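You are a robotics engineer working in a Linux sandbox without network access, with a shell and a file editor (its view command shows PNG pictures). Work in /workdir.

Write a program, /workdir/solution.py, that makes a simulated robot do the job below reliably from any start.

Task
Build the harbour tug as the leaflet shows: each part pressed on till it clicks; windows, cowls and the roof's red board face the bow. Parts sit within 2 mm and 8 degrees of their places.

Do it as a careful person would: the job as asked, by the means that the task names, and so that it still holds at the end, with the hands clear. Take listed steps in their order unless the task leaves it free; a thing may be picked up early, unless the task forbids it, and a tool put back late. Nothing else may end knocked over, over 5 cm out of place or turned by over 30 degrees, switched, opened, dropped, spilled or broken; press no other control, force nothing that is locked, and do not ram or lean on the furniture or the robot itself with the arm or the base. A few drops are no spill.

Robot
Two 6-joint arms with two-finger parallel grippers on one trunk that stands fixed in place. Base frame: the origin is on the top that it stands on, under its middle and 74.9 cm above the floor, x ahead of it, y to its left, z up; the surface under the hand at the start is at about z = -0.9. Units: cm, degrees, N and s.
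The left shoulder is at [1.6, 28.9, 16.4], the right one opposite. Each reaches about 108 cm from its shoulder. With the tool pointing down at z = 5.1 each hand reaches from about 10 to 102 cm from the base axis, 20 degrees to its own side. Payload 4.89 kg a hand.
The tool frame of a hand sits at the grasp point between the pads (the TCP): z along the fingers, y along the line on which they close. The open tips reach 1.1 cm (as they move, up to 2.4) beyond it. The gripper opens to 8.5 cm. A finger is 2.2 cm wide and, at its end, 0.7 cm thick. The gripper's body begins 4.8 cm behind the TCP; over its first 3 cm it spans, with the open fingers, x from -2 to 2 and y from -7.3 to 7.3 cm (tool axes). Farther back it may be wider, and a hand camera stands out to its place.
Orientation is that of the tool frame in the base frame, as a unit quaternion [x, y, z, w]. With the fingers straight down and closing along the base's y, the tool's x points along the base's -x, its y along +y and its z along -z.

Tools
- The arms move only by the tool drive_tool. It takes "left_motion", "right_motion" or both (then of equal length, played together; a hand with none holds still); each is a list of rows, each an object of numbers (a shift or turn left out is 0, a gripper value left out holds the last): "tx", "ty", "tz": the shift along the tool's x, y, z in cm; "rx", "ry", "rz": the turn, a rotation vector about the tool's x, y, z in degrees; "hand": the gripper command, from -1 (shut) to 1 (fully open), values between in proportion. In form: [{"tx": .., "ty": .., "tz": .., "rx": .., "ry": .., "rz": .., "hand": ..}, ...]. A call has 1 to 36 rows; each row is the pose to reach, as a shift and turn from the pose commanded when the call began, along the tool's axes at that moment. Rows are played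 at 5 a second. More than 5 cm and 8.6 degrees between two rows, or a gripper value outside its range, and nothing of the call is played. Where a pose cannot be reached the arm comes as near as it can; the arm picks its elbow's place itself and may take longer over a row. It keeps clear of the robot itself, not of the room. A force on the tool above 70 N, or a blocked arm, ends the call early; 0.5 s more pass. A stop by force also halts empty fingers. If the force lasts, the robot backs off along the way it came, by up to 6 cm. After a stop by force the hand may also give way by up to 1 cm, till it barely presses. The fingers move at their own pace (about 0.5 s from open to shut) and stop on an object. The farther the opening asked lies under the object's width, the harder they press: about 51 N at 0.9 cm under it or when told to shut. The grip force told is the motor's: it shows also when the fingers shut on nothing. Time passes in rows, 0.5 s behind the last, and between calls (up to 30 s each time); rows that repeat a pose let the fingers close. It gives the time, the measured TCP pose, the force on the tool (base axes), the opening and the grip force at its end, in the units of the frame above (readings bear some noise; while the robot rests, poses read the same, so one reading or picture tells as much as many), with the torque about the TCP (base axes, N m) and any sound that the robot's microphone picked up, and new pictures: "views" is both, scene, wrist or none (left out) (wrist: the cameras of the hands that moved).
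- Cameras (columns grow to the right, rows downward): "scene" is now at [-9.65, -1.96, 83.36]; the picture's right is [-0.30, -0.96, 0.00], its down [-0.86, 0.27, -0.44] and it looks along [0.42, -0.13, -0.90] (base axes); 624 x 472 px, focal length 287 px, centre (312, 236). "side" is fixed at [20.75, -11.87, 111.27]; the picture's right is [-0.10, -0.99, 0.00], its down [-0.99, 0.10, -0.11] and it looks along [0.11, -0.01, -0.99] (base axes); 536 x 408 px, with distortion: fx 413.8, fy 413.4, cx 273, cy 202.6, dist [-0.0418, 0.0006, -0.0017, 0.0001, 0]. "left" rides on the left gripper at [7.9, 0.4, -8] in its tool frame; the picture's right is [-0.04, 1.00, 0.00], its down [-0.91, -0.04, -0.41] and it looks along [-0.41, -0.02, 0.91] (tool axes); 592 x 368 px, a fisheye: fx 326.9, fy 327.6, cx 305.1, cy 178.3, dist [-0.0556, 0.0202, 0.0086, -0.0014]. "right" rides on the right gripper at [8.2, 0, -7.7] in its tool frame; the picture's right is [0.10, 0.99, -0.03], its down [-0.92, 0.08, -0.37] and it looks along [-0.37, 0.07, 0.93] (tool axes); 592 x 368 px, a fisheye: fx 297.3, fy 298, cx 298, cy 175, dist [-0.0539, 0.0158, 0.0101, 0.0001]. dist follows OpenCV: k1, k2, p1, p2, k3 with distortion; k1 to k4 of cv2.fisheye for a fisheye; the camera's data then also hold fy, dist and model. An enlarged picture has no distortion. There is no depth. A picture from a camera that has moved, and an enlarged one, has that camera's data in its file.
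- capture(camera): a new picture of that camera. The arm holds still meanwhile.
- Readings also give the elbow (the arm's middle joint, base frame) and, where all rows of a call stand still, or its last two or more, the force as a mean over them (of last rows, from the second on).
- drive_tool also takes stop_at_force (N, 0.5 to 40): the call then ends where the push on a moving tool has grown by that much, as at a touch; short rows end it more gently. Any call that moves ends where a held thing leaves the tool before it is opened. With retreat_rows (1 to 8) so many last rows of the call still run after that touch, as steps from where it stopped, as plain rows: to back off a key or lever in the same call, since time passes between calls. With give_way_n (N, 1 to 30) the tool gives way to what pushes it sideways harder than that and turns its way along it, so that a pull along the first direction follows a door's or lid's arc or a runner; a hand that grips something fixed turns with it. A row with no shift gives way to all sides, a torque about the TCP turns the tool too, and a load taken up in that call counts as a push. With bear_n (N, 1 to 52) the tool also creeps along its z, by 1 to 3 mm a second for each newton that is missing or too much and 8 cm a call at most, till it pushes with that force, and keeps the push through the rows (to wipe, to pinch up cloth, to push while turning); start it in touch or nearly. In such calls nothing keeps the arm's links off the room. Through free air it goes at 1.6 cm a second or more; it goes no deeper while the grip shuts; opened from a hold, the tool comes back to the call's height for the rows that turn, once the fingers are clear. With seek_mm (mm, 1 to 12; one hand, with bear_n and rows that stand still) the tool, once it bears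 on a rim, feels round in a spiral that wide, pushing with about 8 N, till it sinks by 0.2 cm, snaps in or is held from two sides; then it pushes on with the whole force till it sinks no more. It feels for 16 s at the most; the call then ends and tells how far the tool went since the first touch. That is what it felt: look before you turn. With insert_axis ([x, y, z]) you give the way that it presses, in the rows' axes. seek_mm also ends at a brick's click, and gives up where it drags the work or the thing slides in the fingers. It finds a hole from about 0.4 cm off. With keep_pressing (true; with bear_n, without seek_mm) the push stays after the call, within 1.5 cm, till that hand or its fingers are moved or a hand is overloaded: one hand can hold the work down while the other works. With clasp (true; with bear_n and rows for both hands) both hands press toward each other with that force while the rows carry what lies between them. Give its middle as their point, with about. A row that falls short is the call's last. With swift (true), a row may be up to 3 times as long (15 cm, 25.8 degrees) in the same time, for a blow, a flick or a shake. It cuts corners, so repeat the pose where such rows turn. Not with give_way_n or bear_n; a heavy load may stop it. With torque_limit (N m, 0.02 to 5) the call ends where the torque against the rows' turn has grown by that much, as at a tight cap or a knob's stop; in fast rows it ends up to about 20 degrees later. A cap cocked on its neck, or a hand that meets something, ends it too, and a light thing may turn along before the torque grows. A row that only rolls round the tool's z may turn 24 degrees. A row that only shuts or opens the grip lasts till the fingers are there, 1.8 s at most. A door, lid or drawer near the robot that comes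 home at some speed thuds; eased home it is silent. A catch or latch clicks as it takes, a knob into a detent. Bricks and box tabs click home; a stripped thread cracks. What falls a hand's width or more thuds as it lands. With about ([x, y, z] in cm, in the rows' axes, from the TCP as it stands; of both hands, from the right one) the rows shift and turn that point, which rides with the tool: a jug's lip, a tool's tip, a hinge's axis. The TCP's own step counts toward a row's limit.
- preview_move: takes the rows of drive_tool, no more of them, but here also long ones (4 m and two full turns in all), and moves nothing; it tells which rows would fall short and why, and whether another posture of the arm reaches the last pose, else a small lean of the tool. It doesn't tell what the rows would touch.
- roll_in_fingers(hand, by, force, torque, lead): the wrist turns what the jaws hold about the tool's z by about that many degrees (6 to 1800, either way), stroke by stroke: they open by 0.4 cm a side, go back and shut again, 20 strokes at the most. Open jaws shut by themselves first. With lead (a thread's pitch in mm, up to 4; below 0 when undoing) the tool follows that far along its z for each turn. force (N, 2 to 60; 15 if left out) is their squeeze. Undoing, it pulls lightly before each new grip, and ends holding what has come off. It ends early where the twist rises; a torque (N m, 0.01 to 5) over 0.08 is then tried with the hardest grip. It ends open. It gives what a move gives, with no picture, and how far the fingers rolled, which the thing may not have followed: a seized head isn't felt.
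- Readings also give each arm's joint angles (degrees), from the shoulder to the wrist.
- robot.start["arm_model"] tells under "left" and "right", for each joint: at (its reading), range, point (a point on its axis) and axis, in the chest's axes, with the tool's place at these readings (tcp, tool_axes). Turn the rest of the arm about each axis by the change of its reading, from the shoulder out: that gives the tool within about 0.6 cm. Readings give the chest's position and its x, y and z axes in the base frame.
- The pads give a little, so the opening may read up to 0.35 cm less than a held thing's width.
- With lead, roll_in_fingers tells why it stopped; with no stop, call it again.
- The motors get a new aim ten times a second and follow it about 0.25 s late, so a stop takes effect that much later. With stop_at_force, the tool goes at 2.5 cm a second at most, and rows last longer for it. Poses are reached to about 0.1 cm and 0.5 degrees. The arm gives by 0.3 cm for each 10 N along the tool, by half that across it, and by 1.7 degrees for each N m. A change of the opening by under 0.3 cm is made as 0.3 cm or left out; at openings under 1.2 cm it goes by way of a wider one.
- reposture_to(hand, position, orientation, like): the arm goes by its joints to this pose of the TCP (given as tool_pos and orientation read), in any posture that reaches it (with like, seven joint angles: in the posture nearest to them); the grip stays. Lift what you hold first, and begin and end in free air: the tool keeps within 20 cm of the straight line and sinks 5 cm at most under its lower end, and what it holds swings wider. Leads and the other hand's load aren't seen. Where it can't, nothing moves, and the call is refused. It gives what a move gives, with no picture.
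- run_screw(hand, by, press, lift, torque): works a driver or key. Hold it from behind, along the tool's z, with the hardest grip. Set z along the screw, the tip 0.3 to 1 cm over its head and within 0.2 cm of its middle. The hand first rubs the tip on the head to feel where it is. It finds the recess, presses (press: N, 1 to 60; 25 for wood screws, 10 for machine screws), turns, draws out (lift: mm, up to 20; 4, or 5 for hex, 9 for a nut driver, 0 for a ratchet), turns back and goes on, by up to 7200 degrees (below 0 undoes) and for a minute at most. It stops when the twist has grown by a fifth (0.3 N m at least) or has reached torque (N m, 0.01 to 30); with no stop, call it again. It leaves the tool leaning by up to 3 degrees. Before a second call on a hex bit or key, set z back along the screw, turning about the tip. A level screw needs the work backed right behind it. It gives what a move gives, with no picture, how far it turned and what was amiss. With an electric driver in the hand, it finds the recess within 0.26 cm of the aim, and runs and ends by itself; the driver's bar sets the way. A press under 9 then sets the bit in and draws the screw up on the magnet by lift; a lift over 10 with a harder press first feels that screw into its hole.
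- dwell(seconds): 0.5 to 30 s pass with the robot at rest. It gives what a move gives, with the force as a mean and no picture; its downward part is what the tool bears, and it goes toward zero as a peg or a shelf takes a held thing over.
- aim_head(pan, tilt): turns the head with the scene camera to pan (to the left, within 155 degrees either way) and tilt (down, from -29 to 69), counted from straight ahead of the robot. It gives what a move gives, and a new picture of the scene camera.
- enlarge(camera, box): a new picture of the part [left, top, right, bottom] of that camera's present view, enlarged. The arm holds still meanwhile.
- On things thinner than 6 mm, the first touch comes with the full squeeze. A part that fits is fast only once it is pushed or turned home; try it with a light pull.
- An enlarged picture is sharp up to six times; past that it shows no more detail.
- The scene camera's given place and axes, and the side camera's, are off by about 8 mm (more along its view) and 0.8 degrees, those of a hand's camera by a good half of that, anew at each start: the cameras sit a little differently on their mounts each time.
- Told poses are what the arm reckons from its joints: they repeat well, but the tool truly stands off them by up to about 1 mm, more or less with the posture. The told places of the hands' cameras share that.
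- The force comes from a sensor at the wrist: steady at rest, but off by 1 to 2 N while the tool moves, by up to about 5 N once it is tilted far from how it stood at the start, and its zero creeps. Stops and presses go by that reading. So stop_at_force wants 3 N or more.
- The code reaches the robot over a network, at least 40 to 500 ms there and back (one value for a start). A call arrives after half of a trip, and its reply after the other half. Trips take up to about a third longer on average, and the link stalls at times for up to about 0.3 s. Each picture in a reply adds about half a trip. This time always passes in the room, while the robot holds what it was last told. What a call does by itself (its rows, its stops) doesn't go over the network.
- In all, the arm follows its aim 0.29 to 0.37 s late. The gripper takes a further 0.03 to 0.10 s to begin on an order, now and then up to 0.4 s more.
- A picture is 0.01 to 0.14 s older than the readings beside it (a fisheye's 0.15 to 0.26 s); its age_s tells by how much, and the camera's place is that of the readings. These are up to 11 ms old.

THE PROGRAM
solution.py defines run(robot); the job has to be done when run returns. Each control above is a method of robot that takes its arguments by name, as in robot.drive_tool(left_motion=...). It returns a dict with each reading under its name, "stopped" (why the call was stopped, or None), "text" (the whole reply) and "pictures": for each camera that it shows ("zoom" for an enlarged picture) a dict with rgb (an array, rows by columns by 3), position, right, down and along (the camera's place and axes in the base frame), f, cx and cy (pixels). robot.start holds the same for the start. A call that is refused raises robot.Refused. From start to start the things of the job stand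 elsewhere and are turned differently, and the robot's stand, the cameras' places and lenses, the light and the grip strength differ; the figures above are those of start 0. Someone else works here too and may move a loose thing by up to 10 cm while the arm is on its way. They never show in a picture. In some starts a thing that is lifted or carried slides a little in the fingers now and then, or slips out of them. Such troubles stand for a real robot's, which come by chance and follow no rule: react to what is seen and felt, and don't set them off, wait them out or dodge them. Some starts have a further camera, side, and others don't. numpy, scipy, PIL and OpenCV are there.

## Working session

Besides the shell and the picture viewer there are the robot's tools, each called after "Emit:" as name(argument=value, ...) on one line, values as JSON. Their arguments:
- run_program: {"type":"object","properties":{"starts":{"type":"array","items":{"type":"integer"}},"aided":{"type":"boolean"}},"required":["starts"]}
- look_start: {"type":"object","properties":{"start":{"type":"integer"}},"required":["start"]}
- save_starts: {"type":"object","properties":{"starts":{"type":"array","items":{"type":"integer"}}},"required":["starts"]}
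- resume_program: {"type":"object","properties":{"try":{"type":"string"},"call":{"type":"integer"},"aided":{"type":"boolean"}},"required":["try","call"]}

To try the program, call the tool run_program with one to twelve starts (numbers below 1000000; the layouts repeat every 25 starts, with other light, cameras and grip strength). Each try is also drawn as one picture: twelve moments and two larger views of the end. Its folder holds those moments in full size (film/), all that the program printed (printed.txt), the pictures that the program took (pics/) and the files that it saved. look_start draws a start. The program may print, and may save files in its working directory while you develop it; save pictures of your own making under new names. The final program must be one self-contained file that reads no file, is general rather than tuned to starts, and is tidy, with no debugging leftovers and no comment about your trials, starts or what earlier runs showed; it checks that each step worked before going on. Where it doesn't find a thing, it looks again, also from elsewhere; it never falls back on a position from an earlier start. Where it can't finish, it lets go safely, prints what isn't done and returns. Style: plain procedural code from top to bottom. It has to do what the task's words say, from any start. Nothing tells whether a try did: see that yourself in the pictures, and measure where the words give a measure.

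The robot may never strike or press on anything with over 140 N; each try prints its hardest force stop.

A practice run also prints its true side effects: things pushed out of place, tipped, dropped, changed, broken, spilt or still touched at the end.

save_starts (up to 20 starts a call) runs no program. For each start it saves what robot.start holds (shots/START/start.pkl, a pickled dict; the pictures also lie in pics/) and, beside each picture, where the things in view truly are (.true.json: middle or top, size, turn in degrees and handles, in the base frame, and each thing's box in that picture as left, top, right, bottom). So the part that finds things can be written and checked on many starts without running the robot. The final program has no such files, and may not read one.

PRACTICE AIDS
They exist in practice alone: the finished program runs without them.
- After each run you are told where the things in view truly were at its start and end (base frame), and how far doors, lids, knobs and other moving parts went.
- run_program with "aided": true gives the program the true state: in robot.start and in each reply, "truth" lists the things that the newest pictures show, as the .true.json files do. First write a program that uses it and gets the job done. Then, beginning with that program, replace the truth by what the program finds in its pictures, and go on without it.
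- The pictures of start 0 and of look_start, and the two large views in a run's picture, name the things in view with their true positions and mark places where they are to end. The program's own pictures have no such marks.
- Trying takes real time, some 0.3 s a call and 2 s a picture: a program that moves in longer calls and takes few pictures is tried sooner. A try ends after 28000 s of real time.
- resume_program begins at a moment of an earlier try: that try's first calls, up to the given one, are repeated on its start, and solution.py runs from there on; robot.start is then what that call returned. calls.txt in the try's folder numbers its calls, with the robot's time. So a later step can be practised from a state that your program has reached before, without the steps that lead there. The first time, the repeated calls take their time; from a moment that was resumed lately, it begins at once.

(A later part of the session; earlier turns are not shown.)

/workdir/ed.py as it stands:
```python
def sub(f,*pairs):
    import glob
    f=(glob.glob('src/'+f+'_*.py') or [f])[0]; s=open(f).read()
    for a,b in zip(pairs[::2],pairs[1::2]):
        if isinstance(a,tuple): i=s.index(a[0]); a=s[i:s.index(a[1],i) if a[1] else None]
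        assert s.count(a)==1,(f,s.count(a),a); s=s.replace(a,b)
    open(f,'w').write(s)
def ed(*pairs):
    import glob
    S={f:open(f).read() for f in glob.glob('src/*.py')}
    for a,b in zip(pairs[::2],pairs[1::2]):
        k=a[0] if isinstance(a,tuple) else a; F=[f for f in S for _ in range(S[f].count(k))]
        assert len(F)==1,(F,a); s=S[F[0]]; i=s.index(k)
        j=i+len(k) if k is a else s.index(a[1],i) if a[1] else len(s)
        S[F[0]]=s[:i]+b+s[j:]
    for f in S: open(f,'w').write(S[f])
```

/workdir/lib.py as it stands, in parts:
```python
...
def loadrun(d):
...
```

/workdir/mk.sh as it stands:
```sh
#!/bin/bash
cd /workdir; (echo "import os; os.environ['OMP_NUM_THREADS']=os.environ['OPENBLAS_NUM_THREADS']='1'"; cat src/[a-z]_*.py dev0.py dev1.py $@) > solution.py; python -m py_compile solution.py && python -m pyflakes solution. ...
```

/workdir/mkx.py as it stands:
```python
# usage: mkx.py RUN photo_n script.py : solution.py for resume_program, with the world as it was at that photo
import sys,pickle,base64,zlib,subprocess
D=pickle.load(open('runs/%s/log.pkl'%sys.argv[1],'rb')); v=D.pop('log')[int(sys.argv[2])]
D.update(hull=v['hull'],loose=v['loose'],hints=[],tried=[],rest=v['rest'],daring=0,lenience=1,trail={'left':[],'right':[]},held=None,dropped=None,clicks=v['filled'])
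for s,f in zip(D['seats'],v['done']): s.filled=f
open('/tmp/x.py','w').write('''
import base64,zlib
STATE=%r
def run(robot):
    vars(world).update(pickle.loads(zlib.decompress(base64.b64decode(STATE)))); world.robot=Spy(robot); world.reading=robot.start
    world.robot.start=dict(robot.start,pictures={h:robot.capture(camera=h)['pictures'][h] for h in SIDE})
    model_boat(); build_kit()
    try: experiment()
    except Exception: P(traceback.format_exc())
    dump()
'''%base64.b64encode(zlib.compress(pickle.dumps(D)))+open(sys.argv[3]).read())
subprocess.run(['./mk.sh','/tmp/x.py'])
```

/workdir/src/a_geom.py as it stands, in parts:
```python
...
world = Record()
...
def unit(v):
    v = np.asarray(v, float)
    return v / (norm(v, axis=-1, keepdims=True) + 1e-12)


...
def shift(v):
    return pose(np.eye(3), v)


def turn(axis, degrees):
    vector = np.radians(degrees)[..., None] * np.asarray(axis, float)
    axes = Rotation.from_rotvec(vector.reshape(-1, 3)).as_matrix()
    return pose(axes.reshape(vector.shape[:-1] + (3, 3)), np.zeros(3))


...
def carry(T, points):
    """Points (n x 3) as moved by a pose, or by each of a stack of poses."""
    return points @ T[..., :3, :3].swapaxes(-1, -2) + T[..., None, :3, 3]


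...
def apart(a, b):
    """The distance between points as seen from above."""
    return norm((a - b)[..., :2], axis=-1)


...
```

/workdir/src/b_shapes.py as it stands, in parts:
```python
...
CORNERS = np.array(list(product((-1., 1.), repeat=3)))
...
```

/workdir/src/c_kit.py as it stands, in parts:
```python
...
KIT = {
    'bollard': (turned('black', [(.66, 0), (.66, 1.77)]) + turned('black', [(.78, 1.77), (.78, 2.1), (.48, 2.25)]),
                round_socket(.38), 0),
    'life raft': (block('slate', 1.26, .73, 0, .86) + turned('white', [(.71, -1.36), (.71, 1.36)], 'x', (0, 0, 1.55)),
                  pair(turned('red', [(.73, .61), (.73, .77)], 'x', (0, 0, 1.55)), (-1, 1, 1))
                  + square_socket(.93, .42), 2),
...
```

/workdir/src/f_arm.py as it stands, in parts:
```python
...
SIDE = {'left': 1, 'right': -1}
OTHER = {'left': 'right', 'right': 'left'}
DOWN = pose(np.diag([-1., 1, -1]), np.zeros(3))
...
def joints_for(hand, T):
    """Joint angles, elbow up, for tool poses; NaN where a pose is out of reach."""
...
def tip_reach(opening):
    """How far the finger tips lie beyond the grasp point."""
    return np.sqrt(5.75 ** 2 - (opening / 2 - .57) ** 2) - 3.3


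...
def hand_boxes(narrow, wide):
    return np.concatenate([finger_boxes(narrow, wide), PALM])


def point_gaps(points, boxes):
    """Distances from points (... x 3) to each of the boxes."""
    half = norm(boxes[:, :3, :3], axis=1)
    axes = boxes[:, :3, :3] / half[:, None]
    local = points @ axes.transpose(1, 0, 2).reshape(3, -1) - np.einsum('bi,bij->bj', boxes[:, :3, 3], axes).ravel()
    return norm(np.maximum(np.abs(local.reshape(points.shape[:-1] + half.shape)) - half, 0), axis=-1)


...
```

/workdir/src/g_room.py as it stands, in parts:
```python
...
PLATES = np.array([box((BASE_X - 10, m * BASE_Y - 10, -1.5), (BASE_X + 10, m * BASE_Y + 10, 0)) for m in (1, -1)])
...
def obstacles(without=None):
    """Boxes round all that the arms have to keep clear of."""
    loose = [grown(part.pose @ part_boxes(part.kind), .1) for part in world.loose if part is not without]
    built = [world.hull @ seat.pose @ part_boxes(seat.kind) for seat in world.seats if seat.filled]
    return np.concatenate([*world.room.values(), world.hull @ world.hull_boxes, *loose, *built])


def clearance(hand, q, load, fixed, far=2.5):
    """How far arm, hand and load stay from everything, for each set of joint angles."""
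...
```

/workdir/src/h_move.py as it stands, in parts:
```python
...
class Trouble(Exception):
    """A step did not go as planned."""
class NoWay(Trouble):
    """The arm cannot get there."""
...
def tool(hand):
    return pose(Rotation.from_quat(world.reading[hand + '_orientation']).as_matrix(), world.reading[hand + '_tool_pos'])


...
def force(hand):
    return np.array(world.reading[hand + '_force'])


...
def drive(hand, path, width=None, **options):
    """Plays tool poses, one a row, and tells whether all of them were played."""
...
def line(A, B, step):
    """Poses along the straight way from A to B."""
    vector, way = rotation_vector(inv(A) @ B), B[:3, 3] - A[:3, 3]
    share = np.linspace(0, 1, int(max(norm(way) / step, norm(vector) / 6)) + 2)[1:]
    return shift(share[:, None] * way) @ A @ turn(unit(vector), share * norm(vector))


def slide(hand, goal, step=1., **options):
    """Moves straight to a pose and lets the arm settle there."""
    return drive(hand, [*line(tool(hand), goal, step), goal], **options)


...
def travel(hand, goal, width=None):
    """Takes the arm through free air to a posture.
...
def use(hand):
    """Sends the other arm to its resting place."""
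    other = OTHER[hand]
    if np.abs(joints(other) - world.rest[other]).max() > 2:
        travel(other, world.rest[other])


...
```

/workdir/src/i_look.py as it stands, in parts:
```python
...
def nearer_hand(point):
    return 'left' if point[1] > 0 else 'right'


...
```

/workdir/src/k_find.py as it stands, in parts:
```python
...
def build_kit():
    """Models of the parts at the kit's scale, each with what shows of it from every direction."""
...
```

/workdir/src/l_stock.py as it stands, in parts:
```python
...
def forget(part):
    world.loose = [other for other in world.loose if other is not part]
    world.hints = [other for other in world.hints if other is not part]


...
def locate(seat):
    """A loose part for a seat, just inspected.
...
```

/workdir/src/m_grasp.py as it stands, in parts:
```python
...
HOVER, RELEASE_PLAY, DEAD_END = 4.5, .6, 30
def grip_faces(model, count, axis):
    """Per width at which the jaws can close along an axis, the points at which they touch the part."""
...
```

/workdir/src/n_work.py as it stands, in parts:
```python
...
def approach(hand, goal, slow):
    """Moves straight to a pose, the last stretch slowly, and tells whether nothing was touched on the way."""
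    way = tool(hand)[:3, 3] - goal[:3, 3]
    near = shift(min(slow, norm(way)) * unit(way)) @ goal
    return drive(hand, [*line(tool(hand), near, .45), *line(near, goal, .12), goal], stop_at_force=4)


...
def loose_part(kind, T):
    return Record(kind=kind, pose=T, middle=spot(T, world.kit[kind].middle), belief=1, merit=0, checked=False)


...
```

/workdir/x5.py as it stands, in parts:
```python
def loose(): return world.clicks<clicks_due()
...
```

```bash
cd /workdir && export OMP_NUM_THREADS=1 && rm -rf keep/src_g && cp -r src keep/src_g && cat > /tmp/e.py <<'EOF'
from ed import ed
ed('''class Fast(Trouble):''','''class NoHold(Trouble):
    """The fingers do not get hold of a part."""


class Fast(Trouble):''',
"raise Trouble(f'something is in the way of grasping","raise NoHold(f'something is in the way of grasping",
"raise Trouble(f'the fingers did not close","raise NoHold(f'the fingers did not close",
"raise (Trouble if world.daring < 2.5 else GiveUp)(f'there is no way to grasp the {seat.kind}')",
"raise (NoHold if world.daring < 2.5 else GiveUp)(f'there is no way to grasp the {seat.kind}')",
'''def fill(seat):''','''def drag_clear(part):
    """Draws a part away from what it lies against, under the shut finger tips."""
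    skin, fixed = carry(part.pose, world.kit[part.kind].skin), np.concatenate([obstacles(part), PLATES])
    walls = fixed[carry(fixed, CORNERS)[..., 2].max(1) > skin[:, 2].min() + .3]
    bearings, yaws, offsets = np.array(list(product(range(0, 360, 20), range(0, 360, 30), (0, .5)))).T
    ways = DRAG * turn(Z, bearings)[:, :3, 0]
    top = np.r_[part.middle[:2], skin[apart(skin, part.middle) < 1.2, 2].max()]
    T = shift(top + offsets[:, None] * unit(ways) + tip_reach(0) * Z) @ turn(Z, yaws) @ DOWN
    merit = sum(point_gaps(part.middle + share * ways, walls).min(1) for share in (.3, .6, 1)) - offsets
    for hand in nearer_first(part.middle):
        gaps = np.min([clearance(hand, joints_for(hand, shift(step) @ T), hand_boxes(0, 0), fixed, 1)
                       for step in (HOVER * Z, 2 * Z, 0 * Z, ways / 2, ways, ways + HOVER * Z)], 0)
        if gaps.max() > .05:
            k = np.where(gaps > .05, merit + gaps, -np.inf).argmax()
            use(hand)
            travel(hand, joints_for(hand, shift(HOVER * Z) @ T[k]), 0)
            newtons = max(force(hand)[2] + 4, 1)
            approach(hand, shift(-.5 * Z) @ T[k], 1.4)
            drive(hand, line(tool(hand), shift(ways[k]) @ tool(hand), .25), bear_n=float(newtons))
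            slide(hand, shift(ways[k] + HOVER * Z) @ T[k])
            forget(part)
            world.loose.append(loose_part(part.kind, shift(.6 * ways[k]) @ part.pose))
            return
    raise NoWay(f'the {part.kind} cannot be drawn clear')


def fill(seat):''',
"ON_PEG = .38","ON_PEG, DRAG = .38, 4",
"    presses, clicks, is_in_doubt = 0, world.clicks, False\n","    presses, misses, clicks, is_in_doubt = 0, 0, world.clicks, False\n",
'''            if presses > 1 or not is_seated:
''','''            if misses > 1 and not is_seated:
                misses = 0
                drag_clear(part)
                continue
            if presses > 1 or not is_seated:
''',
'''            is_in_doubt = world.held is not None
''','''            misses, is_in_doubt = misses + isinstance(trouble, NoHold), world.held is not None
''',
"product(sorted(SIDE, key=lambda hand: hand != nearer_hand(part.middle)), (25, 30))","product(nearer_first(part.middle), (25, 30))",
('''        is_backed = colour != 'peg' and''','''            width = next('''),
'''        is_backed = (colour != 'peg') & (np.maximum.reduceat(opposite, model.first_plane, axis=1).min(1) < .05)
        points, span = points[is_backed | (axis == 2)], high[axis] * (1 if axis == 2 else 2)
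        if len(points) and np.ptp(points, axis=0).max() > .3 and .54 < span < 6.6:
''')
EOF
PYTHONPATH=. python /tmp/e.py; grep -n -A3 "def nearer_hand" src/*.py; grep -n "OTHER\[hand\], \(target\|point\)" src/*.py; grep -n "" runs/041_start164/calls.txt | sed -n '575,590p' | cut -c1-150
```

```text
src/i_look.py:65:def nearer_hand(point):
src/i_look.py-66-    return 'left' if point[1] > 0 else 'right'
src/i_look.py-67-
src/i_look.py-68-
src/l_stock.py:49:            view = look(hand, target, 17.5, 44, tilt) or look(OTHER[hand], target, 17.5, 44, tilt)
src/l_stock.py:61:    view = look(hand, point, 15, 38) or look(OTHER[hand], point, 15, 38)
575:575 1346.9 s enlarge
576:576 1351.5 s drive_tool
577:577 1353.2 s drive_tool
578:578 1354.3 s drive_tool
579:579 1356.2 s drive_tool
580:580 1357.8 s drive_tool
581:581 1359.2 s drive_tool
582:582 1359.5 s enlarge
583:583 1363.0 s drive_tool
584:584 1363.3 s enlarge
585:585 1382.5 s drive_tool
586:586 1382.8 s enlarge
587:587 1387.4 s drive_tool
588:588 1389.0 s drive_tool
589:589 1390.7 s drive_tool
590:590 1392.6 s drive_tool
```

```bash
cd /workdir && export OMP_NUM_THREADS=1 && cat > /tmp/e.py <<'EOF'
from ed import ed
ed('''    return 'left' if point[1] > 0 else 'right'
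''','''    return 'left' if point[1] > 0 else 'right'


def nearer_first(point):
    return nearer_hand(point), OTHER[nearer_hand(point)]
''')
EOF
PYTHONPATH=. python /tmp/e.py
cat > t56.py <<'EOF'
from lib import *
V=loadrun('runs/041_start164'); build_kit()
for kind in KIT:
    m=world.kit[kind]
    print(kind,[(a,round(w,2),len(p)) for a in (0,1,2) for w,p in grip_faces(m,len(KIT[kind][0]),a).items()])
EOF
python t56.py
cat > x10.py <<'EOF'
def experiment():
    seat=world.seats[10]; world.seat=seat
    drag_clear(locate(seat))
    fill(seat)
EOF
python mkx.py 041_start164 141 x10.py
```

```text
bollard [(0, np.float64(1.55), 5), (0, np.float64(1.31), 25), (1, np.float64(1.55), 5), (1, np.float64(1.31), 25), (2, np.float64(2.23), 148), (2, np.float64(1.76), 253)]
life raft [(0, np.float64(2.7), 317), (0, np.float64(2.5), 273), (1, np.float64(1.45), 350), (2, np.float64(2.24), 25), (2, np.float64(0.85), 525)]
windlass [(0, np.float64(1.95), 362), (0, np.float64(1.07), 25), (1, np.float64(3.38), 782), (1, np.float64(2.62), 180), (2, np.float64(2.4), 120), (2, np.float64(2.23), 25), (2, np.float64(0.91), 625)]
hatch [(0, np.float64(3.08), 475), (1, np.float64(5.02), 475), (2, np.float64(1.85), 200), (2, np.float64(1.26), 625)]
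winch [(0, np.float64(2.7), 350), (0, np.float64(2.54), 12), (0, np.float64(1.59), 25), (1, np.float64(4.45), 867), (1, np.float64(3.69), 377), (2, np.float64(3.0), 216), (2, np.float64(2.76), 25), (2, np.float64(0.94), 625)]
lifeboat [(0, np.float64(2.1), 23), (0, np.float64(1.49), 275), (1, np.float64(5.78), 5), (1, np.float64(3.26), 242), (2, np.float64(2.23), 25), (2, np.float64(1.93), 25), (2, np.float64(0.72), 550)]
deckhouse [(1, np.float64(5.42), 625), (2, np.float64(3.31), 1129), (2, np.float64(2.72), 1875)]
cowl [(0, np.float64(1.23), 429), (0, np.float64(0.93), 20), (1, np.float64(1.23), 360), (1, np.float64(0.93), 20), (2, np.float64(2.68), 140), (2, np.float64(1.34), 324)]
red light [(0, np.float64(1.31), 25), (1, np.float64(1.31), 25), (2, np.float64(2.31), 24), (2, np.float64(1.82), 253)]
green light [(0, np.float64(1.31), 25), (1, np.float64(1.31), 25), (2, np.float64(2.31), 24), (2, np.float64(1.82), 253)]
wheelhouse [(0, np.float64(4.25), 625), (1, np.float64(4.25), 625), (2, np.float64(3.31), 625), (2, np.float64(2.72), 625)]
smokestack [(0, np.float64(2.9), 25), (1, np.float64(2.9), 25), (2, np.float64(4.47), 261), (2, np.float64(3.88), 441)]
roof [(0, np.float64(5.04), 400), (1, np.float64(5.04), 400), (2, np.float64(1.66), 78), (2, np.float64(1.07), 625)]
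crown [(0, np.float64(3.12), 18), (1, np.float64(3.12), 18), (2, np.float64(1.25), 441)]
beacon [(0, np.float64(1.39), 19), (1, np.float64(1.39), 19), (2, np.float64(2.23), 81), (2, np.float64(1.26), 284)]
mast [(0, np.float64(1.23), 396), (0, np.float64(0.6), 23), (1, np.float64(1.23), 396), (1, np.float64(0.6), 23), (2, np.float64(5.74), 25), (2, np.float64(3.57), 49), (2, np.float64(1.52), 324)]
```

Emit:
resume_program(try="041_start164", call=582)

```text
start 164: the program ran to its end; ended at 1506 s after 59 calls; force stops 0; side effects: none; picture: runs/042_start164/film.png
truly, at the start (base frame, cm): deckhouse middle [46.6, 1.5, 1.9], turned 102.0 degrees; towing winch middle [47.8, -10.8, 1.7], turned -30.0 degrees; engine hatch middle [35.3, 37.6, 1.2], turned -102.0 degrees; lifeboat middle [30.0, 47.4, 1.1], turned 179.0 degrees; anchor windlass middle [43.0, -24.5, 1.1], turned 151.0 degrees; wheelhouse middle [50.6, -36.0, 1.9], turned -148.0 degrees; wheelhouse roof middle [23.9, -24.0, 0.8], turned 31.0 degrees; signal mast middle [49.4, 37.7, 0.4], turned -25.0 degrees; roof beacon middle [42.9, -43.6, 0.0], turned 116.0 degrees; smokestack middle [44.0, 43.1, 1.7], turned 166.0 degrees; smokestack crown middle [17.7, 50.0, 0.0], turned -96.0 degrees; bollard middle [18.4, 33.9, 0.1], turned -174.0 degrees; bollard middle [47.7, 26.7, 0.9], turned -29.0 degrees; bollard middle [41.1, -30.6, 0.9], turned 29.0 degrees; life raft middle [23.2, 35.3, 1.0], turned -98.0 degrees; life raft middle [47.5, -28.1, 1.0], turned 160.0 degrees
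truly, at the end (base frame, cm): deckhouse middle [31.7, 0.8, 6.0], turned -84.0 degrees; towing winch middle [30.6, 10.8, 5.8], turned -84.0 degrees; engine hatch middle [30.2, 15.1, 5.2], turned 96.0 degrees; lifeboat middle [30.2, 15.1, 6.7], turned 96.0 degrees; anchor windlass middle [32.7, -9.3, 5.5], turned -84.0 degrees; wheelhouse middle [50.6, -36.0, 1.9], turned -148.0 degrees; wheelhouse roof middle [23.9, -24.0, 0.8], turned 30.0 degrees; signal mast middle [49.5, 37.8, 0.4], turned -26.0 degrees; roof beacon middle [42.9, -43.6, 0.0], turned 116.0 degrees; smokestack middle [44.1, 43.1, 1.7], turned 166.0 degrees; smokestack crown middle [17.7, 50.0, 0.0], turned -96.0 degrees; bollard middle [33.0, -12.8, 5.4], turned -26.0 degrees; bollard middle [31.6, 19.2, 5.4], turned 161.0 degrees; bollard middle [28.0, 18.8, 5.4], turned -170.0 degrees; life raft middle [35.6, 5.6, 5.5], turned 96.0 degrees; life raft middle [26.9, 4.7, 5.5], turned -84.0 degrees
```

```bash
cd /workdir && cut -c1-200 runs/042_start164/out.txt | grep -v "travel<\|photo" | head -50
```

```text
INSPECT cowl [20.26 17.02  0.05] -> [('cowl', array([20.3 , 17.1 ,  0.03]), np.float64(0.75), 0.69)]
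 #6 1381.4 approach<drag_clear<experiment l 22 [20.33, 17.05, 2.91] F [-0.1, 0.1, 0.7] w 0.0 stopped in row 22 (left hand): FORCE
 #7 1385.7 drag_clear<experiment l 17 [16.4, 17.08, 2.88] F [1.7, 0.2, 3.8] w 0.0
 #8 1387.9 slide<drag_clear<experiment l 6 [16.25, 17.09, 7.58] F [-0.1, 0.0, -0.7] w 0.0
=====SEAT 10 cowl call 8 cpu 6
INSPECT cowl [17.9  17.1   0.03] -> [('cowl', array([16.55, 17.03,  0.06]), np.float64(0.78), 0.8)]
PLAN fit none cowl [16.55 17.03  0.06] [0.06 1.   0.03]
PLAN detour cowl [16.55 17.03  0.06] up [0.06 1.   0.03] l 6/6 c3.0 play 1.2 slant 0.0 w 1.23 from [16.66 15.93  2.15] to [25.62 31.62  4.14]
   fit take_hold part sup 0.78 d [0.06 0.04 0.03] r [ 0.1 -0.6  0.2]
 #16 1412.3 approach<take_hold<pick_up l 17 [16.69, 15.93, 2.15] F [-0.1, -0.8, 0.0] w 2.45
 #17 1413.8 take_hold<pick_up<relay l 2 [16.7, 15.93, 2.15] F [-0.1, -0.4, -0.4] w 1.27
 #18 1416.5 slide<pick_up<relay l 9 [16.66, 16.04, 6.71] F [-0.5, -0.2, -1.3] w 1.27
 #20 1424.4 approach<lay_down<relay l 22 [25.58, 31.6, 3.02] F [-0.4, -0.4, 0.6] w 1.27 stopped in row 22 (left hand): FORCE
 #21 1425.7 slide<lay_down<relay l 2 [25.58, 31.59, 3.12] F [-0.3, 0.0, -0.3] w 1.27
 #22 1427.0 let_go<lay_down<relay l 1 [25.58, 31.59, 3.12] F [-0.4, -0.1, -0.1] w 1.87
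 #23 1428.8 slide<let_go<lay_down l 5 [25.81, 31.63, 5.16] F [-0.6, 0.1, -0.6] w 1.87
INSPECT cowl [26.3  32.48  1.05] -> [('cowl', array([26.24, 32.41,  0.97]), np.float64(0.72), 0.67)]
PLAN fit cowl [26.24 32.41  0.97] up [0.05 1.   0.05] l 49/37v c0.4 play 1.2 slant 0.0 w 1.23 from [27.9  33.87  2.85] to [34.44  6.74 11.15]
   fit take_hold part sup 0.75 d [-0.    0.08  0.01] r [-0.5 -0.3  0.9]
 #32 1453.4 approach<take_hold<pick_up l 17 [27.85, 34.02, 2.9] F [-2.5, -1.5, -2.6] w 2.4
 #33 1454.8 take_hold<pick_up<fill l 2 [27.85, 34.03, 2.9] F [-2.6, -1.3, -2.3] w 1.25
 #34 1457.5 slide<pick_up<fill l 9 [27.87, 33.92, 7.31] F [-2.2, -1.5, -3.5] w 1.25
   fit check_grip part sup 0.53 d [ 0.01  0.02 -0.03] r [ 0.1 -0.2 -0.2]
   fit check_grip part sup 0.53 d [ 0.12  0.01 -0.22] r [ 0.1 -2.6 -0.4]
   fit sight_boat boat sup 0.76 d [ 0.08 -0.01  0.07] r [0.  0.  0.1]
GOAL [34.56  6.74 11.22]
 #38 1470.2 touch_down<set_on_peg<fill l 11 [34.52, 6.74, 12.12] F [-2.4, -1.4, -0.3] w 1.25
 #39 1472.6 touch_down<set_on_peg<fill l 14 [34.59, 6.69, 11.71] F [-2.7, -1.4, 0.1] w 1.25 stopped in row 8 (left hand): FORCE
 #40 1474.0 bear_down<touch_down<set_on_peg l 3 [34.61, 6.72, 11.71] F [-3.0, -3.6, 6.0] w 1.25
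 #41 1475.5 bear_down<touch_down<set_on_peg l 3 [34.61, 6.72, 11.73] F [-3.1, -2.0, 2.8] w 1.25
TOUCH 0.49 [ 0.05 -0.02] [34.56  6.74]
 #42 1477.2 touch_down<set_on_peg<fill l 4 [34.52, 6.83, 12.15] F [-2.4, -0.6, -0.7] w 1.25
 #43 1480.3 touch_down<set_on_peg<fill l 14 [34.57, 6.7, 11.38] F [-2.5, -1.0, 0.8] w 1.25 stopped in row 11 (left hand): FORCE
 #44 1481.7 bear_down<touch_down<set_on_peg l 3 [34.58, 6.7, 11.36] F [-3.0, -1.2, 3.1] w 1.25
 #45 1483.2 bear_down<touch_down<set_on_peg l 3 [34.58, 6.7, 11.37] F [-3.0, -1.1, 0.7] w 1.25
TOUCH 0.14 [ 0.05 -0.03] [34.53  6.73]
 #46 1484.5 let_go<fill<experiment l 1 [34.58, 6.7, 11.37] F [-2.8, -1.0, -0.1] w 1.8
 #47 1486.4 slide<let_go<fill l 5 [35.67, 6.85, 12.9] F [-2.5, -1.0, -0.3] w 1.8
PRESSGOAL [32.6   7.45 13.03]
   fit sight_boat boat sup 0.75 d [0.06 0.01 0.04] r [-0.  0.  0.]
 #52 1498.1 approach<press_home<fill l 18 [32.69, 7.49, 13.23] F [-0.3, 0.5, 0.7] w 0.0 stopped in row 15 (left hand): FORCE
 #53 1499.5 bear_down<press_home<fill l 3 [32.69, 7.47, 13.19] F [-0.3, 0.3, 4.8] w 0.0
 #54 1501.0 bear_down<push_till_click<press_home l 3 [32.64, 7.43, 13.14] F [0.1, -0.2, 14.7] w 0.0
 #55 1502.5 bear_down<push_till_click<press_home l 3 [32.64, 7.55, 13.06] F [-2.6, 0.5, 18.9] w 0.0 heard: snap
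 #56 1504.0 bear_down<push_till_click<press_home l 3 [32.65, 7.51, 13.09] F [-0.2, 3.6, 4.4] w 0.0
 #57 1506.0 slide<press_home<fill l 6 [32.59, 7.43, 17.41] F [0.1, 0.7, -0.5] w 0.0
```

```bash
cd /workdir && ./mk.sh && df -h . | tail -1 && cat cnt.py
```

```text
/dev/vda        252G   13G   69G  16% /
import sys,glob
for d in sorted(glob.glob('runs/%s_*'%sys.argv[1])):
    t=' '.join(l.split('heard')[1] for l in open(d+'/out.txt') if 'heard' in l)
    print(d,'snap',t.count('snap'),'pop',t.count('pop'),'thud',t.count('thud'))
```

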